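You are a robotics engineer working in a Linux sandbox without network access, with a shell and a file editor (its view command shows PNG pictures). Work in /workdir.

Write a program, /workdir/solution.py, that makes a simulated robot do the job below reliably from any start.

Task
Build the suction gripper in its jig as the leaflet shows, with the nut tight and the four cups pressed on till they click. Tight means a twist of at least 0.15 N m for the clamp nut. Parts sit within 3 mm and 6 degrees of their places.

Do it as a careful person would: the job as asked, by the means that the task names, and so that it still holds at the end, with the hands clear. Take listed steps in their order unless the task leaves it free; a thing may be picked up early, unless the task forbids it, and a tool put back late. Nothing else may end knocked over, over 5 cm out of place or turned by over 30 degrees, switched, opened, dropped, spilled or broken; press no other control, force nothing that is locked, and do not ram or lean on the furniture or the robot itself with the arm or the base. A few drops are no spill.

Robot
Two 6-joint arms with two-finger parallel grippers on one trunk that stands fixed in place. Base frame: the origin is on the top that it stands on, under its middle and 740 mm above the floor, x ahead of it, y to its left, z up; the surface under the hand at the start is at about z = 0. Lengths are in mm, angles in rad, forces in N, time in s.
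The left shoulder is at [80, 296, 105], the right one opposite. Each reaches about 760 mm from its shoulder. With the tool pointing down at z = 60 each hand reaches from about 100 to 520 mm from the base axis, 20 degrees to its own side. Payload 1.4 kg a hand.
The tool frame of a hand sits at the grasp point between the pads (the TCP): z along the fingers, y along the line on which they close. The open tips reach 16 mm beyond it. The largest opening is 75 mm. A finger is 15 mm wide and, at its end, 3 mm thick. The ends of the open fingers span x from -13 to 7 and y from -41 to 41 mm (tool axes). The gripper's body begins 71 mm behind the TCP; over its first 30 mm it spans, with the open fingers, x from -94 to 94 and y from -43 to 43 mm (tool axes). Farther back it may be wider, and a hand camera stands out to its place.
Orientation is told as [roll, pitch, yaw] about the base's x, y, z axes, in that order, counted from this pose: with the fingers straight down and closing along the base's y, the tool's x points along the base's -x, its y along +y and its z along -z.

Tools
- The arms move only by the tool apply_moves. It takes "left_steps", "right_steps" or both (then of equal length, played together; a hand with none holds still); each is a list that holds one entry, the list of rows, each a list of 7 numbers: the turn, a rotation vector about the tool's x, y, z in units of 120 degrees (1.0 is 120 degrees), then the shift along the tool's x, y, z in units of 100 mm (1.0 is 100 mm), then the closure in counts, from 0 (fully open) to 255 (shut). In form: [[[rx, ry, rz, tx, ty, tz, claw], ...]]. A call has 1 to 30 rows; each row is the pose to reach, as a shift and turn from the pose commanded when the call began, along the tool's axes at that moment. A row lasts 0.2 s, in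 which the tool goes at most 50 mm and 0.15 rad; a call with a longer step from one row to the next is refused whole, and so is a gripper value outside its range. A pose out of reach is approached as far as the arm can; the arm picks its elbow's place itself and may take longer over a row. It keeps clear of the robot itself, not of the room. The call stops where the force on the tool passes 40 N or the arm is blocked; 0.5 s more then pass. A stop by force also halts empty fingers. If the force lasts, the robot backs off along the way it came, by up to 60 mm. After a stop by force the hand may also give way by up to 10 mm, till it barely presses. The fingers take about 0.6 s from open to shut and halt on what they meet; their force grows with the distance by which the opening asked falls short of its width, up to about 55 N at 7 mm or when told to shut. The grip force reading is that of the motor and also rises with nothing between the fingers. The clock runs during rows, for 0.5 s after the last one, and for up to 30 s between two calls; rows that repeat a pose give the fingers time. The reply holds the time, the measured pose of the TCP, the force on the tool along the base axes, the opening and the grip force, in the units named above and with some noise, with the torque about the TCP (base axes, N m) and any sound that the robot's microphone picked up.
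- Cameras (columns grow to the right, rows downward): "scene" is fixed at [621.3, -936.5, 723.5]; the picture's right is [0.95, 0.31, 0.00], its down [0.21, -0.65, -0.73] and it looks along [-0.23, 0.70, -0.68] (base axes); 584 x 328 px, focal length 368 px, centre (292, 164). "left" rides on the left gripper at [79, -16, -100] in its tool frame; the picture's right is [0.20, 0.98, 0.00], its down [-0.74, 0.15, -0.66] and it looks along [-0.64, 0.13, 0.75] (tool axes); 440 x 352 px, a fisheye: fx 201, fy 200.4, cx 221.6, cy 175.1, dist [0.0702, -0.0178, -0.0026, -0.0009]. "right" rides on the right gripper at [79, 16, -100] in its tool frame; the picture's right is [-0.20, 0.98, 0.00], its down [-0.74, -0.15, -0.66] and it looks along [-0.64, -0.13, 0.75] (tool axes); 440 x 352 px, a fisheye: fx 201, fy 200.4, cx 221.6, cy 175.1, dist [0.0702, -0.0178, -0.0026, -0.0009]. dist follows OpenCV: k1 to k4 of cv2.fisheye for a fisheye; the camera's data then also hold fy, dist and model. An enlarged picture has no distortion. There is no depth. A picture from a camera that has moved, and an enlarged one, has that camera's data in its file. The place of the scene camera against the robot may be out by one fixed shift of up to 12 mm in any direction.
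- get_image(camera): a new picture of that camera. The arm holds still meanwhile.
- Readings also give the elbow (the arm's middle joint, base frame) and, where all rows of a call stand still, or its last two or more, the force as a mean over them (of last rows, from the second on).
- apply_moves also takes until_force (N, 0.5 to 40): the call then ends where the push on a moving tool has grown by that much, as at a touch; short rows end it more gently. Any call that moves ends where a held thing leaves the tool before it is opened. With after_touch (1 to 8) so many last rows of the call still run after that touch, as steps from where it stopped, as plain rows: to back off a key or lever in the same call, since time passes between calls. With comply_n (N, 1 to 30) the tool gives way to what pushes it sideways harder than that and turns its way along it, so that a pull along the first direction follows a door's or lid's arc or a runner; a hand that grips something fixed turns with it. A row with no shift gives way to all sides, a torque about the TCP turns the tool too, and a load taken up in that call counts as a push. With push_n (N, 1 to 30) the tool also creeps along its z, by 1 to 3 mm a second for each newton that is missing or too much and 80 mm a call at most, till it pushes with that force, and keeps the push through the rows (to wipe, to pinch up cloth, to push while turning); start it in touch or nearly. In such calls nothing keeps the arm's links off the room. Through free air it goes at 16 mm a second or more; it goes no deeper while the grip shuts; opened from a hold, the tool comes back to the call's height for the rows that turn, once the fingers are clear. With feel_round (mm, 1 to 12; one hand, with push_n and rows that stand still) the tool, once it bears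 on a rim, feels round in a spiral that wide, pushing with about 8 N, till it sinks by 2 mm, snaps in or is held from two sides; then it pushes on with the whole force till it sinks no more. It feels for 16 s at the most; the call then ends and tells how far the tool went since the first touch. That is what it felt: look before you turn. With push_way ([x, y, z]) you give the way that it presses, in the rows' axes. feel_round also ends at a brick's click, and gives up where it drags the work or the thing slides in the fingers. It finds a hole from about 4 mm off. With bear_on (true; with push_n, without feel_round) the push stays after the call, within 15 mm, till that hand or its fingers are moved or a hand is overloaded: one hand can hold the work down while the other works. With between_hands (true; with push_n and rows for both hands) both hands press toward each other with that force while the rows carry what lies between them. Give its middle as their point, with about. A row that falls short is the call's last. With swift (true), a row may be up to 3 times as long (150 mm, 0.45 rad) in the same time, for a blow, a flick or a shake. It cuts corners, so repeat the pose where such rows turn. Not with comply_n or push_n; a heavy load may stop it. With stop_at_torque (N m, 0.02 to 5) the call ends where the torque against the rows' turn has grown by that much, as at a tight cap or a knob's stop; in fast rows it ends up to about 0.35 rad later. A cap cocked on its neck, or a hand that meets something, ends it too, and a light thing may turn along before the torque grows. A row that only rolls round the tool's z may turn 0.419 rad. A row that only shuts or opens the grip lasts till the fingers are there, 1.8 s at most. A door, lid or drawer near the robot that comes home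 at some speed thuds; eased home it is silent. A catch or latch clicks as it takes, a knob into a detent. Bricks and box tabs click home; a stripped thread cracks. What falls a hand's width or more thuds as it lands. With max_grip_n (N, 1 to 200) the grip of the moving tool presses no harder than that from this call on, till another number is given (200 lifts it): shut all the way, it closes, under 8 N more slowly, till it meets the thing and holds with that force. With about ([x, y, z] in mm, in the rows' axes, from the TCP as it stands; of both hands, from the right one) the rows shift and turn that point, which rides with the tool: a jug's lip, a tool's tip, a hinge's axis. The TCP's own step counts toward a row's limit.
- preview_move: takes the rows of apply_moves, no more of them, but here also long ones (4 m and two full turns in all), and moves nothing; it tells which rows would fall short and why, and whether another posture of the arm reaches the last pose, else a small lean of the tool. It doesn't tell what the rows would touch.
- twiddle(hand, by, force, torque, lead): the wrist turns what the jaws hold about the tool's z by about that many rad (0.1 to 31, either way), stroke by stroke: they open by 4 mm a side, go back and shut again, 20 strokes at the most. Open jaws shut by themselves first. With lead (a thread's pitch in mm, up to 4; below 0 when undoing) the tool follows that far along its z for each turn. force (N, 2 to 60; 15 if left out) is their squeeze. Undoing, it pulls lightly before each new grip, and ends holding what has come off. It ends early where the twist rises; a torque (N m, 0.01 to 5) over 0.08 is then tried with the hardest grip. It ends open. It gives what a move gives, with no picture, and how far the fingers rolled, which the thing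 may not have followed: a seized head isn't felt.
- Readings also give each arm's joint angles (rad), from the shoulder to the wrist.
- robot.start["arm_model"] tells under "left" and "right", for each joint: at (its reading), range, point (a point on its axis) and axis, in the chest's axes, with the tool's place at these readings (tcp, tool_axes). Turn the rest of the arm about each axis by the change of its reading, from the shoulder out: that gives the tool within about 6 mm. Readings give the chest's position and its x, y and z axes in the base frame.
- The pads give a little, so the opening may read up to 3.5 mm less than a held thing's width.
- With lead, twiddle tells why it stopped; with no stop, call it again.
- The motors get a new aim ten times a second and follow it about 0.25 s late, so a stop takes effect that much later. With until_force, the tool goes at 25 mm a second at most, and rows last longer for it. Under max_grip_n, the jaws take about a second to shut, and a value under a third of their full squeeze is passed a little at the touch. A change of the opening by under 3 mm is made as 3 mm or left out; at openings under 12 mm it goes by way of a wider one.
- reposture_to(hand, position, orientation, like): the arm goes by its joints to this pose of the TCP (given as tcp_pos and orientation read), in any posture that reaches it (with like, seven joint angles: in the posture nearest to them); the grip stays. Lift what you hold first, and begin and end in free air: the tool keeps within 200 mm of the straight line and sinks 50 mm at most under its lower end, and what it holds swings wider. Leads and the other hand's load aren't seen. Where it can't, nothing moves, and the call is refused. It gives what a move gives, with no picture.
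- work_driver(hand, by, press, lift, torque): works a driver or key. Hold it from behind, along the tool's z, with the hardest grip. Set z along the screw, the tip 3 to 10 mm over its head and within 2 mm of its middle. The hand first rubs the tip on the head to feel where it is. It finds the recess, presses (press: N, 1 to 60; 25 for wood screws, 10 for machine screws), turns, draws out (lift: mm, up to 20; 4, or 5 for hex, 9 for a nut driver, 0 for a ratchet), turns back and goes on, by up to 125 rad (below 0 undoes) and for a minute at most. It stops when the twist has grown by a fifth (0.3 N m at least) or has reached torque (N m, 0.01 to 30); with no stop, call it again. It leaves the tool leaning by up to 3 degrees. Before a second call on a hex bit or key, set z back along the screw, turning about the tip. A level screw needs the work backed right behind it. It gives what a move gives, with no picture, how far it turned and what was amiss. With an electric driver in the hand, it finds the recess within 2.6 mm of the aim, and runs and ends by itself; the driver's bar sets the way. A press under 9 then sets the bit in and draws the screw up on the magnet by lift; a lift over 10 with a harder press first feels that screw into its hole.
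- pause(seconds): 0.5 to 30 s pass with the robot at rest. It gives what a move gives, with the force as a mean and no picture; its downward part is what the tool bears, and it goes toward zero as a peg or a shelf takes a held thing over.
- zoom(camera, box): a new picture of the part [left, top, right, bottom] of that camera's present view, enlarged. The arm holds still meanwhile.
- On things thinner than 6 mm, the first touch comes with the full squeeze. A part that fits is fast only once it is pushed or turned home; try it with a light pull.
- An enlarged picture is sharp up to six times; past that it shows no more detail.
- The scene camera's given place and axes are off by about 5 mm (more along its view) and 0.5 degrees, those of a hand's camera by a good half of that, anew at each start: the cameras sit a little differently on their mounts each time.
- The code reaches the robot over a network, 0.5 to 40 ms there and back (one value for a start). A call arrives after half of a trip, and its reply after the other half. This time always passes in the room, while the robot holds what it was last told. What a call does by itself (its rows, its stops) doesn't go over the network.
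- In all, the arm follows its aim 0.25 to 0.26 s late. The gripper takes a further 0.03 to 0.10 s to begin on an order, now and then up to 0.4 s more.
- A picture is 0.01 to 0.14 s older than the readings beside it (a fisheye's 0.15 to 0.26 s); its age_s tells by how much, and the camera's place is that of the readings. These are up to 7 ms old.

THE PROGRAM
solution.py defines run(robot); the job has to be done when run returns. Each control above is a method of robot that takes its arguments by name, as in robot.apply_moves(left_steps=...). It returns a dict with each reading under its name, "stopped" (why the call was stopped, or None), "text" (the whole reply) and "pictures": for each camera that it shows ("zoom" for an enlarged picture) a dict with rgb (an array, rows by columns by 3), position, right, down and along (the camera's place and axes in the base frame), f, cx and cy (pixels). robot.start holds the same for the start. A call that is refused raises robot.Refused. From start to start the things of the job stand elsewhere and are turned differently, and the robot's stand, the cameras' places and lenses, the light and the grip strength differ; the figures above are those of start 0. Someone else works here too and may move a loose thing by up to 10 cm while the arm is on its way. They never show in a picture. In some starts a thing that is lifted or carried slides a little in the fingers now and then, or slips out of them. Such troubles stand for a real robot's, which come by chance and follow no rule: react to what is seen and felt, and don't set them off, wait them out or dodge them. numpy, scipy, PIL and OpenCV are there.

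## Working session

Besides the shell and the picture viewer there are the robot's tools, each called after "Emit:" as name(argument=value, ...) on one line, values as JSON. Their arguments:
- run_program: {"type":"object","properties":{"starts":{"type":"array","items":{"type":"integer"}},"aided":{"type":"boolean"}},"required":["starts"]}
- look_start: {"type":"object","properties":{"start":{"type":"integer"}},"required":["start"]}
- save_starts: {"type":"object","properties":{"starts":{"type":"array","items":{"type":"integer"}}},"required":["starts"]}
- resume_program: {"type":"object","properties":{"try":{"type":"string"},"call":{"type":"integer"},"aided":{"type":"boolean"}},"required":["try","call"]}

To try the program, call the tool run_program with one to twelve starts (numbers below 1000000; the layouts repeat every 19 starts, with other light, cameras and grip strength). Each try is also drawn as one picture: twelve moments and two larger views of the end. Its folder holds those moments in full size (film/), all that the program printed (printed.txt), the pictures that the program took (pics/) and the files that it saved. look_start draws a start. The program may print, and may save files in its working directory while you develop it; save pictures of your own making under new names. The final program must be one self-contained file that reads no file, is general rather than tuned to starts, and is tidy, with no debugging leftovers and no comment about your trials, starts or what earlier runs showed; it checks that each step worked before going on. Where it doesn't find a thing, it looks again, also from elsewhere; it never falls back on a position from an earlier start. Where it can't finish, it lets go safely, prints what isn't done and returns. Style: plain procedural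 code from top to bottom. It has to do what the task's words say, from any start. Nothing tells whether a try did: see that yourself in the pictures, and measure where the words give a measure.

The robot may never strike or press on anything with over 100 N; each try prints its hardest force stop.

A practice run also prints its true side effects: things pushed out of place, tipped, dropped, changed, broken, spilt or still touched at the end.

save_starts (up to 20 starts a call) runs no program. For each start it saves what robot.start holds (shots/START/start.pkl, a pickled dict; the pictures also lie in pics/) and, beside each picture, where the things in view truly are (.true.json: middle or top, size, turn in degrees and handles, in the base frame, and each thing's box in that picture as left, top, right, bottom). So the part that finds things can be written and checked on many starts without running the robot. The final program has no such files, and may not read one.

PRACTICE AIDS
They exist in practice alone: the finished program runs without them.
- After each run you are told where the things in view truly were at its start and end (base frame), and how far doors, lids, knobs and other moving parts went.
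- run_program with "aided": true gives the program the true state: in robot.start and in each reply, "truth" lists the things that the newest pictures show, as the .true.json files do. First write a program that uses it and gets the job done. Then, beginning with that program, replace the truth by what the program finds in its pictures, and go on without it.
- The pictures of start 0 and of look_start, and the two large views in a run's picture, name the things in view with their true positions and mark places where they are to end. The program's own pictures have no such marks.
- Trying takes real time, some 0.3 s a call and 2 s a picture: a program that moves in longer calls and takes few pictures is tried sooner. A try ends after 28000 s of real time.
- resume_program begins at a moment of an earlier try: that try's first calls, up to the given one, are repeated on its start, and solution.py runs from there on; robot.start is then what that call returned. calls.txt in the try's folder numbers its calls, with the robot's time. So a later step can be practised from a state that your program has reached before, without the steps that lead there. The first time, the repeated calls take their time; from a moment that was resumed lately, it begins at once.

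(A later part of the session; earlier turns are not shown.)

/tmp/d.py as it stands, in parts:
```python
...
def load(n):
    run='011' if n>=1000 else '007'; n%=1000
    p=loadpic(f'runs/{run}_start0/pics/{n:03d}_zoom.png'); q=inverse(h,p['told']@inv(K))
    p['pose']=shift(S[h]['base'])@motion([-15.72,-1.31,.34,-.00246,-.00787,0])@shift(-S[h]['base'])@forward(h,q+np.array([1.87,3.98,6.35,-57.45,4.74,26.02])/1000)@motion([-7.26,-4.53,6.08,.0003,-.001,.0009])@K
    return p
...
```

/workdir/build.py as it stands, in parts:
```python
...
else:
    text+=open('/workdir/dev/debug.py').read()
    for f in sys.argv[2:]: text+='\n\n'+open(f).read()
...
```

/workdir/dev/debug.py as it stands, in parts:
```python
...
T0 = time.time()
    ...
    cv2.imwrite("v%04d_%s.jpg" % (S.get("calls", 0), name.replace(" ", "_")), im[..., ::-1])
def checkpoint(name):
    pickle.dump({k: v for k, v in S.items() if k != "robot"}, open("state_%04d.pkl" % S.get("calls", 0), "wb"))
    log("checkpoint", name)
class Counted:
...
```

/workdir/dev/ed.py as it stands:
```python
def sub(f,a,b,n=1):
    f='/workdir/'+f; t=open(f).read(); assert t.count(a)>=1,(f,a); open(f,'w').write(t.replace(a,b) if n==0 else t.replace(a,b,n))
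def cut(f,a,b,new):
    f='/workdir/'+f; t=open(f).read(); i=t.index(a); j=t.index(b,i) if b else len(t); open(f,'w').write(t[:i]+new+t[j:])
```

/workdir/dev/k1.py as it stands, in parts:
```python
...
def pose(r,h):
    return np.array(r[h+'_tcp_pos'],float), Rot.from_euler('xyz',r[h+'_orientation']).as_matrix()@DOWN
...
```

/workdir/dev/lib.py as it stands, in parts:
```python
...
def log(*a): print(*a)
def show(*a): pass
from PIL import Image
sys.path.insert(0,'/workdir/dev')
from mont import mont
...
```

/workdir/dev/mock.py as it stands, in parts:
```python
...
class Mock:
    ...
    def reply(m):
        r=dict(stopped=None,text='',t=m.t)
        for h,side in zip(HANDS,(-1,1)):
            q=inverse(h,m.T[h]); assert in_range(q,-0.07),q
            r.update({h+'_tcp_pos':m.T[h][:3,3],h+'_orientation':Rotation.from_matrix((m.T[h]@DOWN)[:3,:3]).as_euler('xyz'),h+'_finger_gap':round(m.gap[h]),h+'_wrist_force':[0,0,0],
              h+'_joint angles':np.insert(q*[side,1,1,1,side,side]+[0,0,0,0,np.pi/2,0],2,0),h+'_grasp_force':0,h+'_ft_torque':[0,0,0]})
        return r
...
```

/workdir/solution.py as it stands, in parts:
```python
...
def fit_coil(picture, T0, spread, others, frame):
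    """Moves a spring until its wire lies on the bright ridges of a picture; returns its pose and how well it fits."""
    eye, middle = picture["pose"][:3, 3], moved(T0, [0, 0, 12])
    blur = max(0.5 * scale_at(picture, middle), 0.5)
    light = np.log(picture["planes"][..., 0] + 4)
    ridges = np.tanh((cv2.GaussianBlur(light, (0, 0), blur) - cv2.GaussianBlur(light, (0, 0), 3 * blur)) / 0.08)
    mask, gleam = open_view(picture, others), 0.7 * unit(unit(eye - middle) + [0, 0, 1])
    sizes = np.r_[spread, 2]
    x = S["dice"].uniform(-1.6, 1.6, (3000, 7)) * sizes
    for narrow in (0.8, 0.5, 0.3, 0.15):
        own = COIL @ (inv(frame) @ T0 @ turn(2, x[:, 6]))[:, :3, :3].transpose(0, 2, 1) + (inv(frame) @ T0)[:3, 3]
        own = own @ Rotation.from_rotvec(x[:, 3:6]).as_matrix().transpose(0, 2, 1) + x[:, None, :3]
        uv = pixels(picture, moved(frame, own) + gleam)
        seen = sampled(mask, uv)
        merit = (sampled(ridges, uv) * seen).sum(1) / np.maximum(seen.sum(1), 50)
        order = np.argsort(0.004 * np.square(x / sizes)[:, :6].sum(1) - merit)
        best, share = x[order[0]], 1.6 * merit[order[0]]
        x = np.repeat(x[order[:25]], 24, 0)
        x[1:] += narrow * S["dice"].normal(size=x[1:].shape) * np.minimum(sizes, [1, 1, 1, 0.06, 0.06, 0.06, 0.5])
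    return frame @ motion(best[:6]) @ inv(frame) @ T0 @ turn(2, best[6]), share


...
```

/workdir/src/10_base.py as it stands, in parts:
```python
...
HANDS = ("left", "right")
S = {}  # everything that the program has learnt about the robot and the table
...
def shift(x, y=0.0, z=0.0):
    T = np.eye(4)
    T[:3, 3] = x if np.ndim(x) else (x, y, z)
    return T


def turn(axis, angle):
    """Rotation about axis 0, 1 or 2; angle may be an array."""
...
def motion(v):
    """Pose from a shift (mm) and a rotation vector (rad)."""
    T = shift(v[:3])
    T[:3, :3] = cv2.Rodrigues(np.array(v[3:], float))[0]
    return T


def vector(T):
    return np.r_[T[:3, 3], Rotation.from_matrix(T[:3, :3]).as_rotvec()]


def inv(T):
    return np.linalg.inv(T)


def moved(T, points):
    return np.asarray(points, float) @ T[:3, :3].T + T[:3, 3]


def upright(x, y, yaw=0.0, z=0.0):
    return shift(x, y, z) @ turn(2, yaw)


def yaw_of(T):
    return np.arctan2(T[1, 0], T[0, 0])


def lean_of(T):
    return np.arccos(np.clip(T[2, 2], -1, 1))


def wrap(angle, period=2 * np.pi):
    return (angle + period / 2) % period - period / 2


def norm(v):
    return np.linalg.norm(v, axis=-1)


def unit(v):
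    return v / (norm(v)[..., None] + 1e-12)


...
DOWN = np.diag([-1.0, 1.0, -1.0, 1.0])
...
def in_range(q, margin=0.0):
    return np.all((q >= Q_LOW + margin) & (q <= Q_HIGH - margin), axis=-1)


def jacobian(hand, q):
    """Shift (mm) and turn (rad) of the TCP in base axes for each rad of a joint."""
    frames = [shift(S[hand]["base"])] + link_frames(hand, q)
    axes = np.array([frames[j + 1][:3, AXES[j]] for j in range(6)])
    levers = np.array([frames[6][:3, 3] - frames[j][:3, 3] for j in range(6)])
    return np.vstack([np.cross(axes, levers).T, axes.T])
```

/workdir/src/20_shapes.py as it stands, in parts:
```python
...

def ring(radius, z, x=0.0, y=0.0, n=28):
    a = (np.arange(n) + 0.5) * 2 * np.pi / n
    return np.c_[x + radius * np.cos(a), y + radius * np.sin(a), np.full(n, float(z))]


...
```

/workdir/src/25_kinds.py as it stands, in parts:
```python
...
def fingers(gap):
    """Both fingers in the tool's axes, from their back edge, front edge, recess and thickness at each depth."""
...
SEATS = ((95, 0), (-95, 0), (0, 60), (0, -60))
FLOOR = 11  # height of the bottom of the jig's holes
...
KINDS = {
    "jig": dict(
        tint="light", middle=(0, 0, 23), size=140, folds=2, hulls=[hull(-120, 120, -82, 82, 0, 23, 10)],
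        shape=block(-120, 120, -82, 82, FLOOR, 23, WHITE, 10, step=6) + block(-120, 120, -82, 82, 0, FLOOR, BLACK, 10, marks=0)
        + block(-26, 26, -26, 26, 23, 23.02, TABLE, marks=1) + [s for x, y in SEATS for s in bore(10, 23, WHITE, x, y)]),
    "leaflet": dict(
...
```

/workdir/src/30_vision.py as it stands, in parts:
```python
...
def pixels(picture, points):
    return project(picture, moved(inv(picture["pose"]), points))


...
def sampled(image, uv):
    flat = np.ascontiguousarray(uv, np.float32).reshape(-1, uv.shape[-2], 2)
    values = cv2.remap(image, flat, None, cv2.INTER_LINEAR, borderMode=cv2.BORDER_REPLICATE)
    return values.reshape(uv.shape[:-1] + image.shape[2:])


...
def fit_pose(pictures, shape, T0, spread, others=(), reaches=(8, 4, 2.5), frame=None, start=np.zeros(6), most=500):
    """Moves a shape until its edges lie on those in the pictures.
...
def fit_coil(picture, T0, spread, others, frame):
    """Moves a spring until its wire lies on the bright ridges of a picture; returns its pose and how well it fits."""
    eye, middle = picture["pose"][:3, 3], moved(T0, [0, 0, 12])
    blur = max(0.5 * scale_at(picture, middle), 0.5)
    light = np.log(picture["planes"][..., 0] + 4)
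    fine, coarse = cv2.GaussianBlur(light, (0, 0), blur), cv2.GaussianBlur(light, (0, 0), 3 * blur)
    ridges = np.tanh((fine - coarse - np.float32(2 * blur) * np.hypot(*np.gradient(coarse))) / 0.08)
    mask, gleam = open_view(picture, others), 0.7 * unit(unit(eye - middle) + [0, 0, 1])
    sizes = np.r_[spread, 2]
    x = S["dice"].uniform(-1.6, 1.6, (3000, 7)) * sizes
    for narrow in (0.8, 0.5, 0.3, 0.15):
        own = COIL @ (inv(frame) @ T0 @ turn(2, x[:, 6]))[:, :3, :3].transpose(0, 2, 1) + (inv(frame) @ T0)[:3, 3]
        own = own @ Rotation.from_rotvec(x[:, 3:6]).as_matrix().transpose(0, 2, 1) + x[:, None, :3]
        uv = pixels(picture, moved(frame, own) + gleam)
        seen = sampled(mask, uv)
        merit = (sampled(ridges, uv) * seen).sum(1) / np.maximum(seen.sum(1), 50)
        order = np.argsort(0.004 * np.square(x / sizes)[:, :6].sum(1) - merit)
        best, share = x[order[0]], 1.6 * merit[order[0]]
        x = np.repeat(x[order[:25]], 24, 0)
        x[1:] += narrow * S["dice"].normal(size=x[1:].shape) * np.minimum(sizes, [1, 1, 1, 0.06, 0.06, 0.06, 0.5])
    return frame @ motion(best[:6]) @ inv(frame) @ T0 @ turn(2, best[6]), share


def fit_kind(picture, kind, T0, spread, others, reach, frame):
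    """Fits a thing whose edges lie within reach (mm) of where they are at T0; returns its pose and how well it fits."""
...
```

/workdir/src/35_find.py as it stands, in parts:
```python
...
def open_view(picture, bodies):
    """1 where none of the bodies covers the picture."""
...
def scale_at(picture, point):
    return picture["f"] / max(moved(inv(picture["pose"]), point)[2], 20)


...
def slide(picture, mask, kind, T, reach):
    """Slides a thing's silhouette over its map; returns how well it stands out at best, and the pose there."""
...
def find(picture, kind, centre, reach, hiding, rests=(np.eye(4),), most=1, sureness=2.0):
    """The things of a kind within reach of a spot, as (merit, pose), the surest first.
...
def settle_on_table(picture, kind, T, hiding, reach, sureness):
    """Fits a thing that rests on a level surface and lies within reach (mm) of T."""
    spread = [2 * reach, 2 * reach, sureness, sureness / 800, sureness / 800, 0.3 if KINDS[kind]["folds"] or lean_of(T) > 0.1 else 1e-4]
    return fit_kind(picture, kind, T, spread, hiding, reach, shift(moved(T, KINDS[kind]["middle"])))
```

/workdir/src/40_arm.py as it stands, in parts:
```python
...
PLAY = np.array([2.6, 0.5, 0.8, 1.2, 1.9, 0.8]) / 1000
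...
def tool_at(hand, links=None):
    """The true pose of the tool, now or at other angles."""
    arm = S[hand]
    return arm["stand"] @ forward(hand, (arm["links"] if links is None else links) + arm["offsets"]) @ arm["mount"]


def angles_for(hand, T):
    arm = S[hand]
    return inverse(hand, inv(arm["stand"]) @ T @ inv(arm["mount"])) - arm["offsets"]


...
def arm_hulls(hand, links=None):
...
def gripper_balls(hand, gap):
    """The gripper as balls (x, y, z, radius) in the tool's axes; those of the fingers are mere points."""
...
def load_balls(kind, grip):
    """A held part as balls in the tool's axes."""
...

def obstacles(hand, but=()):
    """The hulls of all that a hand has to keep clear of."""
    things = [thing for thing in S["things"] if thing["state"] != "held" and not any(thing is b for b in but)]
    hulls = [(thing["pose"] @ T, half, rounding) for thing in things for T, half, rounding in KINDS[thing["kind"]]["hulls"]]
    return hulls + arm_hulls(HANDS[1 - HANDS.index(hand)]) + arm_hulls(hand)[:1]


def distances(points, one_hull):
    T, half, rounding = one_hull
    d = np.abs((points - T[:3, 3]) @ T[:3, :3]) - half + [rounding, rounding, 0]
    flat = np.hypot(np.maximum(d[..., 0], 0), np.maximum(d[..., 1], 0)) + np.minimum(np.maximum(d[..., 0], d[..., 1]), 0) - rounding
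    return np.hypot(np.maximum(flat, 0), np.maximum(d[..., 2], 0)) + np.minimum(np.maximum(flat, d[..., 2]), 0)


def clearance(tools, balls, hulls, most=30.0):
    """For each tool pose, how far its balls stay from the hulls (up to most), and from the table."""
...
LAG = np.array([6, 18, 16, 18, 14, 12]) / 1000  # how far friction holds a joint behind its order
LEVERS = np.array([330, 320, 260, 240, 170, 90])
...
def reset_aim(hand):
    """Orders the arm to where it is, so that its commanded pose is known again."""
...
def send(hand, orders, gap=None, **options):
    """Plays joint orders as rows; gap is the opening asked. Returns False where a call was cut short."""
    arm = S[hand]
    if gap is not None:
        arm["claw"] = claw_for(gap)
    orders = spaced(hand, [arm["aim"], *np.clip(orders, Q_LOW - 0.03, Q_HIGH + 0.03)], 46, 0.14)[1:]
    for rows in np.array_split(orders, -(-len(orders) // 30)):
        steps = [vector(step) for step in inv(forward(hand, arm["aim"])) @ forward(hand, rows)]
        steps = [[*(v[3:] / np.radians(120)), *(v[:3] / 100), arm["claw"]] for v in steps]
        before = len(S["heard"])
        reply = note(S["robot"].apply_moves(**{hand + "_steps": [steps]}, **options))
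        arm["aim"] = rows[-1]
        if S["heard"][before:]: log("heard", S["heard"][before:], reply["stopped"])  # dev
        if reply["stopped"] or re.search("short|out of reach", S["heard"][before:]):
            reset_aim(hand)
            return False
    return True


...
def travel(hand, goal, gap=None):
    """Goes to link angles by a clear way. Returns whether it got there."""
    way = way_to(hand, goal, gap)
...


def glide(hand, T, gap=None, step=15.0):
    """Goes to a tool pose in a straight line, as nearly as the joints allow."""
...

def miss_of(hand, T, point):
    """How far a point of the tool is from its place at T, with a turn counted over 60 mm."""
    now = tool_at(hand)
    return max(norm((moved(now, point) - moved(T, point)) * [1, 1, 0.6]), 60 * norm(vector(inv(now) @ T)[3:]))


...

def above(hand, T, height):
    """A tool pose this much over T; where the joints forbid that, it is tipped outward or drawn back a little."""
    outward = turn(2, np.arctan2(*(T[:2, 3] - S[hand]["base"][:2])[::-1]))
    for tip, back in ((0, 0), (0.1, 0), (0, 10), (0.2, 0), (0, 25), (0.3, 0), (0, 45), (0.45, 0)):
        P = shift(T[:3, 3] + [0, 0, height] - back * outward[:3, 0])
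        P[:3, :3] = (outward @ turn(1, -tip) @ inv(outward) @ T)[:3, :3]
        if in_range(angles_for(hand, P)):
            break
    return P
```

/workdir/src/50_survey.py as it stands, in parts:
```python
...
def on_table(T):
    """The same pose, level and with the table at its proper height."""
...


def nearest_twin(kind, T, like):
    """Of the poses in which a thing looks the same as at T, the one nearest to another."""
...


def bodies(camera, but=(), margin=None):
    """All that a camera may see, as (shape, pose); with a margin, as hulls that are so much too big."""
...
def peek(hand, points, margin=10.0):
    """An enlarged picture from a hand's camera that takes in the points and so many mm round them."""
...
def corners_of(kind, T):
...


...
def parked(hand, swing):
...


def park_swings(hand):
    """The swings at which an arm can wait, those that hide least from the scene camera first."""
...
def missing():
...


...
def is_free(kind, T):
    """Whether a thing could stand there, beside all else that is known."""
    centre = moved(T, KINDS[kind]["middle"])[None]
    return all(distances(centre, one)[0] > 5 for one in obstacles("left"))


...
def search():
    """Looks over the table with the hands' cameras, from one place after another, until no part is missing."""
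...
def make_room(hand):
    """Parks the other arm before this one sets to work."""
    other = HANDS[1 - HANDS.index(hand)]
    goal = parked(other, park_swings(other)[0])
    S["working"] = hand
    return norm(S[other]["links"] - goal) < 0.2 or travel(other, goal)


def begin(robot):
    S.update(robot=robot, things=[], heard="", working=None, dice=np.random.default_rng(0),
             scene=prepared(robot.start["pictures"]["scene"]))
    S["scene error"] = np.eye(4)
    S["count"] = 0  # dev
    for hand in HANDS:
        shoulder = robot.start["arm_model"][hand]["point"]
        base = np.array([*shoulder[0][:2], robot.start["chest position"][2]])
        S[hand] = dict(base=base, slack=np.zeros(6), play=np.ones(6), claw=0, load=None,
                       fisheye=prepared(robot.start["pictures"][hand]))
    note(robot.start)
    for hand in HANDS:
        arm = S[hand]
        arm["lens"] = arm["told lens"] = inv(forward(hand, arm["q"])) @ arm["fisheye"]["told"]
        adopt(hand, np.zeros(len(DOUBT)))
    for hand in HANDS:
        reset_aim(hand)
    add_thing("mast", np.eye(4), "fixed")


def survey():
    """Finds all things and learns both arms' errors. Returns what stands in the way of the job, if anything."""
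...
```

```bash
cd /workdir && python3 - <<'E'
exec(open('/workdir/dev/ed.py').read())
cut('src/30_vision.py','    fine, coarse = cv2','    mask, gleam','''    ridges = np.tanh((cv2.GaussianBlur(light, (0, 0), blur) - cv2.GaussianBlur(light, (0, 0), 3 * blur)) / 0.08)
''')
cut('src/30_vision.py','        uv = pixels(picture, moved(frame, own) + gleam)','        order = np','''        wire = moved(frame, own) + gleam
        uv, gaps = pixels(picture, wire), pixels(picture, wire - 2.75 * T0[:3, 2])
        seen = sampled(mask, uv) * sampled(mask, gaps)
        merit = ((sampled(ridges, uv) - sampled(ridges, gaps)) * seen).sum(1) / np.maximum(seen.sum(1), 60)
''')
sub('src/30_vision.py','1.6 * merit','1.8 * merit')
sub('src/20_shapes.py','def ring(','''def placed(shape, T):
    """A shape moved into other axes."""
    R = T[:3, :3].T
    return [dict(part, normals=part["normals"] @ R, offsets=part["offsets"] + part["normals"] @ R @ T[:3, 3],
                 corners=moved(T, part["corners"]), middle=moved(T, part["middle"]),
                 edges=np.c_[moved(T, part["edges"][:, :3]), (part["edges"][:, 3:].reshape(-1, 3) @ R).reshape(-1, 9)])
            for part in shape]


def ring(''')
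cut('src/40_arm.py','def miss_of','def above','''def miss_of(hand, T, points):
    """How far points of the tool are from their places at T; height counts less, and a turn over 50 mm."""
    now = tool_at(hand)
    return max(norm((moved(now, points) - moved(T, points)) * [1, 1, 0.5]).max(), 50 * norm(vector(inv(now) @ T)[3:]))


def settle(hand, T, tolerance, points=((0, 0, 7),), rounds=7):
    """Nudges the sticking joints with short pulses until the tool is at T."""
    arm, goal, push = S[hand], angles_for(hand, T), LAG.copy()
    trace = []  # dev
    for _ in range(rounds):
        trace.append(round(float(miss_of(hand, T, points)), 1))  # dev
        if np.isnan(goal).any() or miss_of(hand, T, points) < tolerance:
            break
        short = goal - arm["links"]
        way = np.sign(short) * (np.abs(short) * LEVERS > 0.35 * tolerance)
        order = np.where(way, goal + way * PLAY * arm["play"], arm["q"])
        q0 = arm["q"]  # dev
        send(hand, [order + way * push] * 3 + [order])
        data("pulse", q0, order, way * push, arm["q"])  # dev
        push = np.clip(push + np.clip(0.7 * way * (goal - arm["links"]), -0.004, 0.003), 0.4 * LAG, 1.8 * LAG)
    log("   settle", trace, round(miss_of(hand, T, points), 1), (goal - arm["links"]) * 1000)  # dev
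    return miss_of(hand, T, points) < 2.5 * tolerance


''')
sub('src/40_arm.py','''        if S["heard"][before:]: log("heard", S["heard"][before:], reply["stopped"])  # dev''','''        data("send", hand, rows, arm["q"], arm["force"], arm["gap"])  # dev
        if re.sub(r"stops so far: \\d+(, the hardest at \\d+ N)?", "", S["heard"][before:]).strip(): log("HEARD", S["heard"][before:])  # dev''')
sub('dev/debug.py','def checkpoint','''def data(*a):
    with open("data.pkl", "ab") as f: pickle.dump((S.get("calls", 0),) + a, f)
def milli(T): return vector(T) * [1, 1, 1, 1000, 1000, 1000]
def resume(robot, file):
    S.update(pickle.load(open(file, "rb"))); S["robot"] = Counted(robot)
def checkpoint''')
sub('dev/lib.py','def show(*a): pass','def show(*a): pass\ndef data(*a): pass\ndef milli(T): return vector(T) * [1, 1, 1, 1000, 1000, 1000]')
E
cat > src/60_plan.py <<'E'


# ------------------------------------------------------- choosing how to hold

PAD = np.array([-0.5, 0, 7.0])  # the middle of the pads' grip, in the tool's axes
ALL_ROUND = np.radians(np.arange(0, 360, 15))
TILTS = np.radians([0, 12, 24, 35, 45, 52])

# width: between the pads; holds: the points to grip; headings: where the fingers' back edges may point;
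# entry: how far above its seat a part first meets what takes it; keys: the points that have to meet their mates.
GRIPS = {
    "hub": dict(width=14, holds=[(0, 0, 42)], headings=ALL_ROUND, entry=12, keys=[(25, 25, 0), (-25, -25, 0)]),
    "stem": dict(width=10, holds=[(0, 0, 42)], headings=ALL_ROUND, entry=12, keys=[(0, 0, 0)]),
    "long arm": dict(width=24, holds=[(-23, 0, 13), (23, 0, 13)], headings=[0, np.pi], entry=49, keys=[(95, 0, 0), (-95, 0, 0)]),
    "short arm": dict(width=24, holds=[(0, y, 13) for y in (-32, -26, 26, 32)], headings=[np.pi / 2, -np.pi / 2], entry=49,
                      keys=[(0, 60, 0), (0, -60, 0)]),
    "ejector": dict(width=48, holds=[(0, 0, 14)], headings=[0, np.pi], entry=31, keys=[(0, 17, 0), (0, -17, 0)]),
    "nut": dict(width=30, holds=[(0, 0, 13)], headings=ALL_ROUND, entry=9, keys=[(0, 0, 0)]),
    "spring": dict(width=16, holds=[(0, 0, 15)], headings=ALL_ROUND, entry=33, keys=[(0, 0, 0)]),
    "cup": dict(width=40, holds=[(0, 0, 22)], headings=ALL_ROUND, entry=8, keys=[(0, 0, 0)]),
}


def wide_gap(kind):
    return min(GRIPS[kind]["width"] + 24, 75)


def narrow_gap(kind):
    return GRIPS[kind]["width"] + 9


def grasps(kind):
    """Tool poses in a part's axes, as (class, turn about the part's axis), and how awkward each class is.

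    A round part is held alike from all sides, so one class has them all.
    """
    about, poses, awkward = GRIPS[kind], [], []
    groups = [[heading] for heading in about["headings"]] if KINDS[kind]["folds"] else [about["headings"]]
    for hold, tilt, headings in itertools.product(about["holds"], TILTS, groups):
        poses.append(shift(*hold) @ turn(2, headings) @ turn(1, -tilt) @ DOWN @ shift(-PAD))
        awkward.append(((tilt - 0.21) / 0.3) ** 2 + norm(np.array(hold[:2])) / 30)
    return np.array(poses), np.array(awkward)


def effort(hand, tools, gap, hulls, rise):
    """How hard it is to put the open gripper at each pose, coming from rise (mm) above; inf where it can't be done."""
    flat = tools.reshape(-1, 4, 4)
    q, cost = angles_for(hand, flat), np.full(len(flat), np.inf)
    able = np.flatnonzero(in_range(q, 0.02) & in_range(angles_for(hand, shift(0, 0, rise) @ flat)) & (flat[:, 2, 2] < -0.4))
    if len(able):
        balls = gripper_balls(hand, gap)
        room, lowest = clearance(flat[able], balls, hulls, 20.0)
        room = np.minimum(room, clearance(shift(0, 0, 25) @ flat[able], balls, hulls, 20.0)[0])
        strain = 1.5 * q[able, 4] ** 2 + 0.15 * q[able, 5] ** 2 + 3 * np.maximum(1 - q[able, 2], 0) + 2 * np.maximum(q[able, 2] - 2.3, 0)
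        cost[able] = np.where((room > 1.5) & (lowest > 1.2), strain + 5 * np.exp(-room / 5), np.inf)
    return cost.reshape(tools.shape[:-2])


def twins(kind, T):
    """All the poses in which a part is the same as at T."""
    folds = KINDS[kind]["folds"]
    return T @ turn(2, np.arange(folds) * 2 * np.pi / folds if folds else ALL_ROUND)


def resting_places(thing, count):
    """Poses on free parts of the table at which a part can be set down for a new grip."""
    about, jig, hulls = KINDS[thing["kind"]], S["jig"]["pose"], obstacles("left", [thing])[:-11] + obstacles("right", [thing])[:-11]
    hulls += arm_hulls("left")[:2] + arm_hulls("right")[:2]
    table = things("wall")[0]["pose"]
    spots = np.c_[S["dice"].uniform([60, -560, -np.pi], [520, 560, np.pi], (40 * count, 3))]
    poses = np.array([upright(*spot) for spot in spots])
    local = moved(inv(table), poses[:, :3, 3])
    reach = norm(poses[:, :2, 3] - S[S["main"]]["base"][:2])
    poses = poses[(local[:, 1] > -740) & (np.abs(local[:, 0] - moved(inv(table), jig[:3, 3])[0]) < 480) & (reach > 170) & (reach < 500)]
    room, _ = clearance(poses, load_balls(thing["kind"], np.eye(4)), hulls, 40.0)
    poses, room = poses[room > 14], room[room > 14]
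    return poses[:count], 2 * np.exp(-room[:count] / 20)


def plan(thing, seat):
    """The first step of the best way to bring a part to its seat, by way of the table if need be.

    Returns the hand, the tool's pose on the part, and where to set it down (None for the seat); or None.
    """
    kind, main = thing["kind"], S["main"]
    tools, awkward = grasps(kind)
    hulls = {hand: obstacles(hand, [thing], parked_other=True) for hand in HANDS}
    seats = twins(kind, seat) if KINDS[kind]["folds"] else seat[None]
    seating = effort(main, seats[:, None, None] @ tools, narrow_gap(kind), hulls[main], GRIPS[kind]["entry"] + 12).min((0, 2)) + awkward
    taking = {hand: effort(hand, thing["pose"] @ tools, wide_gap(kind), hulls[hand], 10) for hand in HANDS}
    onward, places = {hand: np.where(hand == main, seating, np.inf) for hand in HANDS}, {hand: [None] * len(tools) for hand in HANDS}
    if (taking[main].min(1) + seating).min() > 5:
        poses, tight = resting_places(thing, 60 if KINDS[kind]["folds"] else 25)
        resting = {hand: effort(hand, poses[:, None, None] @ tools, wide_gap(kind), hulls[hand], 10).min(2) for hand in HANDS}
        for _ in range(3 if len(poses) else 0):
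            rest = np.min([(resting[hand] + onward[hand]).min(1) for hand in HANDS], axis=0) + tight + 3
            for hand in HANDS:
                through = resting[hand] + rest[:, None] + 0.3 * awkward
                for k in np.flatnonzero(through.min(0) < onward[hand]):
                    onward[hand][k], places[hand][k] = through[:, k].min(), poses[through[:, k].argmin()]
    totals = {hand: taking[hand] + onward[hand][:, None] for hand in HANDS}
    hand = min(HANDS, key=lambda hand: totals[hand].min())
    k, side = np.unravel_index(totals[hand].argmin(), totals[hand].shape)
    log("plan", kind, thing["pose"][:2, 3], hand, "cost", round(totals[hand].min(), 1), "tilt", round(np.degrees(np.pi - lean_of(tools[k, side]))), "to", None if places[hand][k] is None else places[hand][k][:2, 3])  # dev
    return (hand, tools[k, side], places[hand][k]) if totals[hand].min() < np.inf else None
E
cat > src/70_handle.py <<'E'


# ------------------------------------------------------------ handling parts

def middle_of(thing):
    return moved(thing["pose"], KINDS[thing["kind"]]["middle"])


def rest_of(T):
    """How a thing at T rests on the table, wherever that is."""
    return shift(-T[0, 3], -T[1, 3]) @ T


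def relocate(hand, picture, thing, reach):
    """Fits a loose part near where it was last seen; returns whether it is there."""
    kind, hiding = thing["kind"], bodies(hand, but=[thing])
    standing, T = slide(picture, open_view(picture, hiding), kind, thing["pose"], reach)
    T, share = settle_on_table(picture, kind, T, hiding, 0.03 * KINDS[kind]["size"] + 2, 1.0)
    log("   relocate", kind, round(float(standing), 2), round(float(share), 2), T[:3, 3] - thing["pose"][:3, 3], round(wrap(yaw_of(T) - yaw_of(thing["pose"])), 3), round(picture["f"]))  # dev
    if reach > 20 or share < 0.6: show(kind, picture, [(KINDS[kind]["shape"], T)], hiding)  # dev
    if share > 0.55:
        thing["pose"] = T
    return share > 0.55


def review(hand, target):
    """Checks the part under the hand and those round it, which may have been moved. Returns whether it was found."""
    picture = peek(hand, middle_of(target), 140)
    for thing in sorted(things(state="loose"), key=lambda thing: norm(middle_of(thing) - middle_of(target))):
        kind, old = thing["kind"], thing["pose"]
        marks = pixels(picture, corners_of(kind, old))
        shown = sampled(open_view(picture, bodies(hand, but=[thing])), marks).mean() > 0.6
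        if thing is target or (shown and norm(middle_of(thing) - middle_of(target)) < 130):
            if not relocate(hand, picture, thing, 18):
                found = find(picture, kind, old[:2, 3], 125, bodies(hand, but=[thing], margin=2), sureness=2)
                log("   lost", kind, [(round(float(a), 2), T[:2, 3] - old[:2, 3]) for a, _, T in found])  # dev
                if found and found[0][0] > 0.6:
                    thing["pose"] = found[0][2]
                elif thing is target:
                    return False
    return True


def holding(hand):
    arm = S[hand]
    return arm["load"] is not None and abs(arm["gap"] + 1.5 - GRIPS[arm["load"]["kind"]]["width"]) < 5


def set_gap(hand, gap):
    send(hand, [S[hand]["q"]] * 2, gap)


def rise(hand, height, gap=None):
    return glide(hand, above(hand, tool_at(hand), height), gap)


def pick(hand, thing, grasp):
    """Takes a loose part with the tool at grasp, in the part's axes. Returns whether it is held."""
    arm, kind, known = S[hand], thing["kind"], thing["pose"]
    T = known @ grasp
    if not (make_room(hand) and travel(hand, angles_for(hand, above(hand, T, 108 - T[2, 3])), wide_gap(kind))):
        return False
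    if not (review(hand, thing) and relocate(hand, peek(hand, corners_of(kind, thing["pose"]), 8), thing, 21)):
        S["things"] = [other for other in S["things"] if other is not thing]
        return False
    thing["pose"] = nearest_twin(kind, thing["pose"], known)
    T = thing["pose"] @ grasp
    if norm(T[:2, 3] - (known @ grasp)[:2, 3]) > 25 or effort(hand, T, wide_gap(kind), obstacles(hand, [thing]), 10) == np.inf:
        return False
    glide(hand, above(hand, T, 108 - T[2, 3]))
    glide(hand, above(hand, T, 3))
    settle(hand, T, 1.2, rounds=4)
    seen = inv(tool_at(hand)) @ thing["pose"]
    set_gap(hand, 0)
    arm.update(load=thing, grip=squared(kind, inv(tool_at(hand)) @ thing["pose"]))
    thing["state"] = "held"
    log("   closed", arm["gap"], milli(seen @ grasp), milli(arm["grip"] @ grasp))  # dev
    if holding(hand):
        rise(hand, 40)
    if not holding(hand):
        log("   NOT HELD", arm["gap"])  # dev
        arm["load"], thing["state"] = None, "loose"
        set_gap(hand, wide_gap(kind))
        rise(hand, 60)
    return holding(hand)


def squared(kind, grip):
    """A part's pose in the tool's axes after the pads have centred it and turned it square to themselves."""
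    own = moved(inv(grip), PAD)
    closing = grip[1, :3] * [1, 1, 0]
    if len(GRIPS[kind]["headings"]) == 2:
        closing = np.round(closing)
    closing = unit(closing)
    pivot = moved(grip, own - closing * (own @ closing))
    R = motion([0, 0, 0, *np.cross(grip[:3, :3] @ closing, [0, 1, 0])])
    return shift(pivot * [1, 0, 1]) @ R @ shift(-pivot) @ grip


def let_go(hand, state, pose):
    """Opens the fingers and lifts them clear of the part, which is now at pose."""
    arm, thing = S[hand], S[hand]["load"]
    set_gap(hand, narrow_gap(thing["kind"]))
    arm["load"] = None
    thing.update(state=state, pose=pose)
    rise(hand, max(corners_of(thing["kind"], pose)[:, 2].max() + 32 - tool_at(hand)[2, 3], 25))


def best_twin(hand, T, gap, rise):
    """Of the poses like T for the held part, the one that suits the arm best."""
    arm = S[hand]
    poses = twins(arm["load"]["kind"], T)
    cost = effort(hand, poses @ inv(arm["grip"]), gap, obstacles(hand), rise)
    return poses[cost.argmin()] if cost.min() < np.inf else None


def put(hand, place):
    """Sets the held part down on the table."""
    arm, kind = S[hand], S[hand]["load"]["kind"]
    twin = best_twin(hand, place, wide_gap(kind), 10)
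    T = (place if twin is None else twin) @ inv(arm["grip"])
    if not travel(hand, angles_for(hand, above(hand, T, 60))):
        return False
    glide(hand, above(hand, T, 4))
    glide(hand, shift(0, 0, -2) @ T, step=3)
    log("   put", milli(inv(T @ arm["grip"]) @ tool_at(hand) @ arm["grip"]))  # dev
    let_go(hand, "loose", on_table(tool_at(hand) @ arm["grip"]))
    return True


def built_shape():
    jig = S["jig"]["pose"]
    return KINDS["jig"]["shape"] + [part for thing in things(state="built") if thing["kind"] != "spring"
                                    for part in placed(KINDS[thing["kind"]]["shape"], inv(jig) @ thing["pose"])]


def aim_at(hand, seat):
    """Measures the held part and the jig in one picture. Returns the seat as this arm now sees it, or None."""
    arm, kind, jig = S[hand], S[hand]["load"]["kind"], S["jig"]["pose"]
    tool = tool_at(hand)
    picture = peek(hand, np.vstack([corners_of(kind, tool @ arm["grip"]), moved(seat, GRIPS[kind]["keys"])]), 14)
    hiding = bodies(hand, but=[arm["load"]])
    T, share = fit_kind(picture, kind, tool @ arm["grip"], [2, 1, 1, 0.015, 0.03, 0.02], hiding, 3, tool @ shift(PAD))
    log("   in hand", round(float(share), 2), milli(inv(shift(PAD)) @ inv(tool) @ T @ inv(arm["grip"]) @ shift(PAD)), round(picture["f"]))  # dev
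    if share > 0.5:
        arm["grip"] = inv(tool) @ (nearest_twin(kind, T, tool @ arm["grip"]))
    hiding = bodies(hand, but=[S["jig"], *things(state="built")])
    px = 3 * scale_at(picture, seat[:3, 3])
    seen, share, count, _ = fit_pose([picture], built_shape(), jig, [2, 2, 0.7, 0.003, 0.003, 0.006], hiding,
                                     np.geomspace(max(px, 4), max(px / 5, 2.5), 4), shift(seat[:3, 3]))
    log("   jig", round(float(share), 2), count, milli(inv(shift(seat[:3, 3])) @ seen @ inv(jig) @ shift(seat[:3, 3])))  # dev
    show("aim " + kind, picture, [(built_shape(), seen), (KINDS[kind]["shape"], T)], [(fingers(arm["gap"]), tool)])  # dev
    return seen @ inv(jig) @ seat if share > 0.4 and count > 15 else seat


def over(hand, seat):
    """Where the held part is, in the axes of its seat."""
    return inv(seat) @ tool_at(hand) @ S[hand]["grip"]


def sink(hand, depth, press=0.0):
    """Lowers the tool by the shoulder alone, so that no other joint slips."""
    arm = S[hand]
    step = np.array([0, -1, 0, 0, 0, 0]) / jacobian(hand, arm["q"])[2, 1]
    path = np.linspace(arm["q"], arm["q"] + depth * step, 2 + int(depth / 3))[1:] + (LAG + PLAY) * [0, 1, 0, 0, 0, 0]
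    return send(hand, [*path, path[-1] + press * step, path[-1] + press * step, path[-1] - LAG * [0, 1, 0, 0, 0, 0]])


def insert(hand, seat):
    """Lowers the held part into its seat. Returns the seat as the arm sees it, if the part is home."""
    arm, kind = S[hand], S[hand]["load"]["kind"]
    entry = GRIPS[kind]["entry"]
    seat = best_twin(hand, seat, narrow_gap(kind), entry + 12)
    if seat is None or not travel(hand, angles_for(hand, above(hand, shift(0, 0, entry) @ seat @ inv(arm["grip"]), 30))):
        return None
    glide(hand, shift(0, 0, entry + 9) @ seat @ inv(arm["grip"]))
    for attempt in range(4):
        seen = aim_at(hand, seat)
        meeting = angles_for(hand, shift(0, 0, entry - 1) @ seen @ inv(arm["grip"]))
        hover = tool_at(hand, meeting + np.array([0, 5, 0, 0, 0, 0]) / jacobian(hand, meeting)[2, 1])
        settle(hand, hover, 0.7, moved(arm["grip"], GRIPS[kind]["keys"]))
        log("   hover", milli(over(hand, seen)), arm["force"])  # dev
        sink(hand, over(hand, seen)[2, 3] - entry + 7)
        log("   sunk", milli(over(hand, seen)), arm["force"])  # dev
        if over(hand, seen)[2, 3] < entry - 3:
            glide(hand, shift(0, 0, -3) @ seen @ inv(arm["grip"]), step=4)
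            log("   down", milli(over(hand, seen)), arm["force"])  # dev
            if over(hand, seen)[2, 3] < 2:
                return seen
        glide(hand, shift(0, 0, entry + 9) @ seen @ inv(arm["grip"]), step=6)
    return None
E
cat > src/80_job.py <<'E'


# ------------------------------------------------------------------ the job

def seats():
    """Each part's place in the jig, in the leaflet's order; of two like places, the farther one comes first."""
    jig, base = S["jig"]["pose"], S[S["main"]]["base"]
    posts = sorted(SEATS, key=lambda xy: -norm(moved(jig, [*xy, 0]) - base))
    order = [("hub", 0, 0, FLOOR), *[("stem", x, y, FLOOR) for x, y in posts], ("long arm", 0, 0, 33), ("short arm", 0, 0, 33),
             ("ejector", 0, 0, 49), ("nut", 0, 0, 71), *[("spring", x, y, 49) for x, y in posts], *[("cup", x, y, 74) for x, y in posts]]
    return [(kind, jig @ shift(x, y, z)) for kind, x, y, z in order]


def bring(kind, seat):
    """Brings one part to its seat. Returns whether it is there."""
    for _ in range(10):
        if not things(kind, "loose"):
            search()
        loose = sorted(things(kind, "loose"), key=lambda thing: norm(thing["pose"][:2, 3] - S[S["main"]]["base"][:2]))
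        thing, step = next(((thing, step) for thing in loose for step in [plan(thing, seat)] if step), (None, None))
        if step is None:
            return False
        hand, grasp, place = step
        if not pick(hand, thing, grasp):
            continue
        checkpoint("held " + kind)  # dev
        if place is not None:
            put(hand, place)
        elif insert(hand, seat) is not None:
            let_go(hand, "built", seat)
            return True
        else:
            return False
    return False
E
python3 - <<'E'
exec(open('/workdir/dev/ed.py').read())
cut('src/40_arm.py','def obstacles','def distances','''def thing_hulls(but=()):
    things = [thing for thing in S["things"] if thing["state"] != "held" and not any(thing is b for b in but)]
    return [(thing["pose"] @ T, half, rounding) for thing in things for T, half, rounding in KINDS[thing["kind"]]["hulls"]]


def obstacles(hand, but=(), other_parked=False):
    """The hulls of all that a hand has to keep clear of."""
    other = HANDS[1 - HANDS.index(hand)]
    return thing_hulls(but) + arm_hulls(other, S[other]["rest"] if other_parked else None) + arm_hulls(hand)[:2]


''')
sub('src/60_plan.py','parked_other=True','other_parked=True')
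sub('src/60_plan.py','''    about, jig, hulls = KINDS[thing["kind"]], S["jig"]["pose"], obstacles("left", [thing])[:-11] + obstacles("right", [thing])[:-11]
    hulls += arm_hulls("left")[:2] + arm_hulls("right")[:2]
''','''    jig, hulls = S["jig"]["pose"], thing_hulls([thing]) + arm_hulls("left")[:2] + arm_hulls("right")[:2]
''')
sub('src/50_survey.py','''    goal = parked(other, park_swings(other)[0])
    S["working"] = hand
    return norm(S[other]["links"] - goal) < 0.2 or travel(other, goal)''','''    S["working"] = hand
    return norm(S[other]["links"] - S[other]["rest"]) < 0.2 or travel(other, S[other]["rest"], 75)''')
sub('src/50_survey.py','''        reset_aim(hand)
''','''        S[hand]["rest"] = parked(hand, park_swings(hand)[0])
        reset_aim(hand)
''')
sub('src/50_survey.py','for one in obstacles("left"))','for one in thing_hulls() + arm_hulls("left")[:2] + arm_hulls("right")[:2])')
E
cat > dev/t_a.py <<'E'
def run(robot):
    begin(Counted(robot))
    print(survey(), missing())
    for n, (kind, seat) in enumerate(seats()[:8]):
        checkpoint("before %d %s" % (n, kind))
        if not bring(kind, seat):
            print("failed", n, kind); break
    checkpoint("end")
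E
python3 build.py dev dev/t_a.py && timeout 570 python3 dev/mock.py 7; grep -v -E "sight| add |stock" /tmp/mock/log.txt | cut -c1-170 | tail -32
```

```text
1613 lines
None ['spring']
 109  319 #213    down [-0.03  0.01 -3.01  0.11  0.4   0.18] [0 0 0]
 110  321 #215 checkpoint before 6 short arm
 110  321 #215 plan short arm [ 583.02 -200.  ] right cost 3.3 tilt 24 to None
 110  324 #217    relocate short arm 0.96 1.0 [-0.05  0.61 -0.04] -0.0 284
 111  324 #217    relocate cup 0.92 1.0 [-0.11  0.53 -0.27] -0.0 284
 112  324 #218    relocate short arm 0.99 1.0 [-0.02  0.01  0.01] 0.0 533
 112  328 #221    settle [1.3, 0.2] 0.2 [-0.13  0.67  0.   -0.    0.57  0.58]
 112  329 #222    closed 24 [ 0.08 -0.14  0.31  0.9   0.18  0.52] [0.08 0.   0.31 0.   0.18 0.  ]
 112  331 #223 checkpoint held short arm
 113  335 #226    in hand 0.99 [-0.15 -0.53  0.35  1.04  0.66 -0.37] 461
 114  335 #226    jig 0.68 207 [-0.48 -0.49 -2.12 -1.07  2.8   1.53]
 114  336 #227    settle [3.6, 0.2] 0.2 [-0.   -0.    0.    0.   -0.   -2.47]
 114  336 #227    hover [ -0.13  -0.22  53.57 -15.64   9.32  -2.25] [0 0 0]
 114  338 #228    sunk [  0.49   0.71  40.85  20.11 -14.28  -2.27] [0 0 0]
 114  342 #229    down [ 0.06 -0.03 -3.01  0.22  0.2   0.03] [0 0 0]
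 114  344 #231 checkpoint before 7 ejector
 114  344 #231 plan ejector [ 466.46 -360.46] right cost 4.5 tilt 0 to None
 115  348 #233    relocate ejector 0.99 1.0 [ 0.01  0.54 -0.22] -0.001 273
 115  348 #233    relocate cup 0.94 0.99 [ 0.13  0.57 -0.1 ] 0.0 273
 116  348 #233    relocate nut 0.89 1.0 [ 0.06  0.55 -0.35] 0.0 273
 116  348 #233    relocate cup 0.94 0.99 [0.05 0.21 0.22] 0.0 273
 117  348 #234    relocate ejector 1.05 0.99 [-0.04  0.09  0.13] 0.003 966
 117  352 #237    settle [1.5, 0.0] 0.0 [ 0.11  0.   -0.    0.    0.21  0.39]
 117  353 #238    closed 48 [ 0.01  0.03  0.    0.19 -0.08  0.28] [ 0.01  0.    0.    0.   -0.08  0.  ]
 117  355 #239 checkpoint held ejector
 118  363 #242    in hand 0.98 [-0.18 -0.39 -0.33 -0.41  0.06  1.59] 644
 119  363 #242    jig 0.62 126 [ 0.96 -1.7  -1.   -0.27 -0.79 -0.72]
 119  364 #243    settle [3.9, 0.0] 0.0 [-0.   -0.    0.   -0.    0.09 -0.  ]
 119  364 #243    hover [ -0.15  -0.41  35.01 -15.83   5.71   0.  ] [0 0 0]
 119  366 #244    sunk [ 0.2   0.54 24.15 18.44 -6.85 -0.  ] [0 0 0]
 119  368 #245    down [ 0.12 -0.06 -2.99  0.    0.09  0.42] [0 0 0]
 119  370 #247 checkpoint end
```

Emit:
run_program(starts=[7,3,0,15])

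```text
start 7: the program ran to its end; ended at 374 s after 207 calls; force stops 0; side effects: sg stem3 is still touched; picture: runs/016_start7/film.png
truly, at the start (base frame, mm): square hub middle [265.0, 3.0, 35.0], turned -138.0 degrees; long arm middle [347.0, 30.0, 8.0], turned -44.0 degrees; short arm middle [583.0, -200.0, 11.0], turned -114.0 degrees; vacuum ejector middle [470.0, -363.0, 11.0], turned -35.0 degrees; cup stem middle [183.0, -180.0, 36.0], turned -143.0 degrees; coil spring middle [199.0, 152.0, 12.0], turned -23.0 degrees; cup stem middle [351.0, 83.0, 36.0], turned -66.0 degrees; cup stem middle [213.0, 73.0, 36.0], turned 90.0 degrees; coil spring middle [72.0, 132.0, 12.0], turned 66.0 degrees; cup stem middle [83.0, 20.0, 36.0], turned 157.0 degrees; clamp nut middle [501.0, -444.0, 9.0], turned 53.0 degrees; suction cup middle [415.0, -405.0, 16.0], turned 143.0 degrees; suction cup middle [610.0, -370.0, 16.0], turned 116.0 degrees; suction cup middle [461.0, -89.0, 16.0], turned -165.0 degrees; suction cup middle [553.0, -286.0, 16.0], turned -46.0 degrees; assembly jig middle [364.0, -202.0, 12.0], turned -45.0 degrees
truly, at the end (base frame, mm): square hub middle [364.0, -201.0, 45.0], turned 135.0 degrees; long arm middle [347.0, 30.0, 8.0], turned -44.0 degrees; short arm middle [583.0, -200.0, 11.0], turned -114.0 degrees; vacuum ejector middle [470.0, -363.0, 11.0], turned -35.0 degrees; cup stem middle [431.0, -269.0, 46.0], turned -159.0 degrees; coil spring middle [199.0, 152.0, 12.0], turned -23.0 degrees; cup stem middle [351.0, 83.0, 36.0], turned -66.0 degrees; cup stem middle [213.0, 73.0, 36.0], turned 90.0 degrees; coil spring middle [72.0, 132.0, 12.0], turned 66.0 degrees; cup stem middle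 [406.0, -159.0, 64.0], turned -174.0 degrees; clamp nut middle [501.0, -444.0, 9.0], turned 53.0 degrees; suction cup middle [415.0, -405.0, 16.0], turned 143.0 degrees; suction cup middle [610.0, -370.0, 16.0], turned 116.0 degrees; suction cup middle [461.0, -89.0, 16.0], turned -165.0 degrees; suction cup middle [553.0, -286.0, 16.0], turned -46.0 degrees; assembly jig middle [364.0, -202.0, 12.0], turned -45.0 degrees
None []
failed 2 stem

start 3: the program ran to its end; ended at 355 s after 222 calls; force stops 0; side effects: sg stem2 is still touched; picture: runs/016_start3/film.png
truly, at the start (base frame, mm): long arm middle [467.0, -12.0, 8.0], turned -90.0 degrees; short arm middle [429.0, -361.0, 11.0], turned 98.0 degrees; vacuum ejector middle [202.0, -389.0, 11.0], turned 91.0 degrees; cup stem middle [442.0, -152.0, 36.0], turned -58.0 degrees; coil spring middle [514.0, 93.0, 12.0], turned -136.0 degrees; cup stem middle [302.0, -33.0, 36.0], turned 92.0 degrees; coil spring middle [266.0, 237.0, 12.0], turned 175.0 degrees; cup stem middle [282.0, 164.0, 36.0], turned 130.0 degrees; coil spring middle [358.0, 291.0, 12.0], turned -63.0 degrees; cup stem middle [218.0, 142.0, 36.0], turned -159.0 degrees; coil spring middle [380.0, -24.0, 12.0], turned -49.0 degrees; clamp nut middle [357.0, -465.0, 9.0], turned -100.0 degrees; suction cup middle [372.0, -534.0, 16.0], turned 8.0 degrees; suction cup middle [114.0, -510.0, 16.0], turned 74.0 degrees; suction cup middle [273.0, -621.0, 16.0], turned -56.0 degrees; suction cup middle [160.0, -312.0, 16.0], turned -15.0 degrees
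truly, at the end (base frame, mm): square hub middle [315.0, -200.0, 45.0], turned 0.0 degrees; long arm middle [467.0, -12.0, 8.0], turned -90.0 degrees; short arm middle [429.0, -361.0, 11.0], turned 98.0 degrees; vacuum ejector middle [202.0, -389.0, 11.0], turned 91.0 degrees; cup stem middle [315.0, -105.0, 46.0], turned -44.0 degrees; coil spring middle [514.0, 93.0, 12.0], turned -136.0 degrees; cup stem middle [375.0, -200.0, 46.0], turned 61.0 degrees; coil spring middle [266.0, 237.0, 12.0], turned 175.0 degrees; cup stem middle [253.0, -201.0, 67.0], turned 89.0 degrees; coil spring middle [358.0, 291.0, 12.0], turned -63.0 degrees; cup stem middle [315.0, -295.0, 46.0], turned 141.0 degrees; coil spring middle [380.0, -24.0, 12.0], turned -49.0 degrees; clamp nut middle [357.0, -465.0, 9.0], turned -100.0 degrees; suction cup middle [372.0, -534.0, 16.0], turned 8.0 degrees; suction cup middle [114.0, -510.0, 16.0], turned 74.0 degrees; suction cup middle [273.0, -621.0, 16.0], turned -56.0 degrees
None []
failed 4 stem

start 0: the program ran to its end; ended at 197 s after 119 calls; force stops 0; side effects: sg hub is still touched; picture: runs/016_start0/film.png
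truly, at the start (base frame, mm): square hub middle [162.0, -117.0, 35.0], turned -34.0 degrees; long arm middle [363.0, -3.0, 8.0], turned -36.0 degrees; short arm middle [590.0, -234.0, 11.0], turned 49.0 degrees; vacuum ejector middle [471.0, -349.0, 11.0], turned 50.0 degrees; cup stem middle [56.0, 81.0, 36.0], turned -105.0 degrees; coil spring middle [485.0, -137.0, 12.0], turned 60.0 degrees; cup stem middle [537.0, -258.0, 36.0], turned 105.0 degrees; coil spring middle [167.0, -193.0, 12.0], turned -180.0 degrees; cup stem middle [377.0, 142.0, 36.0], turned -15.0 degrees; coil spring middle [94.0, -60.0, 12.0], turned -48.0 degrees; cup stem middle [166.0, 111.0, 36.0], turned -2.0 degrees; coil spring middle [224.0, 133.0, 12.0], turned 84.0 degrees; clamp nut middle [606.0, -361.0, 9.0], turned 109.0 degrees; suction cup middle [680.0, -397.0, 16.0], turned -111.0 degrees; suction cup middle [493.0, -555.0, 16.0], turned 179.0 degrees; suction cup middle [705.0, -495.0, 16.0], turned -164.0 degrees
truly, at the end (base frame, mm): square hub middle [362.0, -203.0, 65.0], turned -45.0 degrees; long arm middle [363.0, -3.0, 8.0], turned -36.0 degrees; short arm middle [590.0, -234.0, 11.0], turned 49.0 degrees; vacuum ejector middle [471.0, -349.0, 11.0], turned 50.0 degrees; cup stem middle [56.0, 81.0, 36.0], turned -105.0 degrees; coil spring middle [485.0, -137.0, 12.0], turned 60.0 degrees; cup stem middle [537.0, -258.0, 36.0], turned 105.0 degrees; coil spring middle [167.0, -193.0, 12.0], turned -180.0 degrees; cup stem middle [377.0, 142.0, 36.0], turned -15.0 degrees; coil spring middle [94.0, -60.0, 12.0], turned -48.0 degrees; cup stem middle [166.0, 111.0, 36.0], turned -2.0 degrees; coil spring middle [224.0, 133.0, 12.0], turned 84.0 degrees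; clamp nut middle [606.0, -361.0, 9.0], turned 109.0 degrees; suction cup middle [680.0, -397.0, 16.0], turned -111.0 degrees; suction cup middle [493.0, -555.0, 16.0], turned 179.0 degrees; suction cup middle [705.0, -495.0, 16.0], turned -164.0 degrees
None []
failed 0 hub

start 15: the program ran to its end; ended at 408 s after 236 calls; force stops 0; side effects: none; picture: runs/016_start15/film.png
truly, at the start (base frame, mm): square hub middle [431.0, 250.0, 35.0], turned -111.0 degrees; long arm middle [408.0, 441.0, 8.0], turned -87.0 degrees; short arm middle [399.0, 114.0, 11.0], turned -171.0 degrees; vacuum ejector middle [396.0, -171.0, 11.0], turned 150.0 degrees; cup stem middle [136.0, 369.0, 36.0], turned -175.0 degrees; coil spring middle [456.0, 526.0, 12.0], turned -17.0 degrees; cup stem middle [201.0, 753.0, 36.0], turned 127.0 degrees; coil spring middle [332.0, 723.0, 12.0], turned -27.0 degrees; cup stem middle [191.0, 571.0, 36.0], turned -20.0 degrees; coil spring middle [269.0, 592.0, 12.0], turned 180.0 degrees; cup stem middle [286.0, 641.0, 36.0], turned -24.0 degrees; coil spring middle [351.0, 448.0, 12.0], turned -10.0 degrees; clamp nut middle [165.0, -117.0, 9.0], turned 162.0 degrees; suction cup middle [69.0, 142.0, 16.0], turned 114.0 degrees; suction cup middle [253.0, -21.0, 16.0], turned -146.0 degrees; suction cup middle [233.0, -201.0, 16.0], turned -84.0 degrees
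truly, at the end (base frame, mm): square hub middle [438.0, 232.0, 35.0], turned -114.0 degrees; long arm middle [408.0, 441.0, 8.0], turned -87.0 degrees; short arm middle [399.0, 114.0, 11.0], turned -171.0 degrees; vacuum ejector middle [396.0, -171.0, 11.0], turned 150.0 degrees; cup stem middle [136.0, 369.0, 36.0], turned -175.0 degrees; coil spring middle [456.0, 526.0, 12.0], turned -17.0 degrees; cup stem middle [201.0, 753.0, 36.0], turned 127.0 degrees; coil spring middle [332.0, 723.0, 12.0], turned -27.0 degrees; cup stem middle [191.0, 571.0, 36.0], turned -20.0 degrees; coil spring middle [269.0, 592.0, 12.0], turned 180.0 degrees; cup stem middle [286.0, 641.0, 36.0], turned -24.0 degrees; coil spring middle [351.0, 448.0, 12.0], turned -10.0 degrees; clamp nut middle [165.0, -117.0, 9.0], turned 162.0 degrees; suction cup middle [69.0, 142.0, 16.0], turned 114.0 degrees; suction cup middle [253.0, -21.0, 16.0], turned -146.0 degrees; suction cup middle [233.0, -201.0, 16.0], turned -84.0 degrees
None ['stem']
failed 0 hub
```

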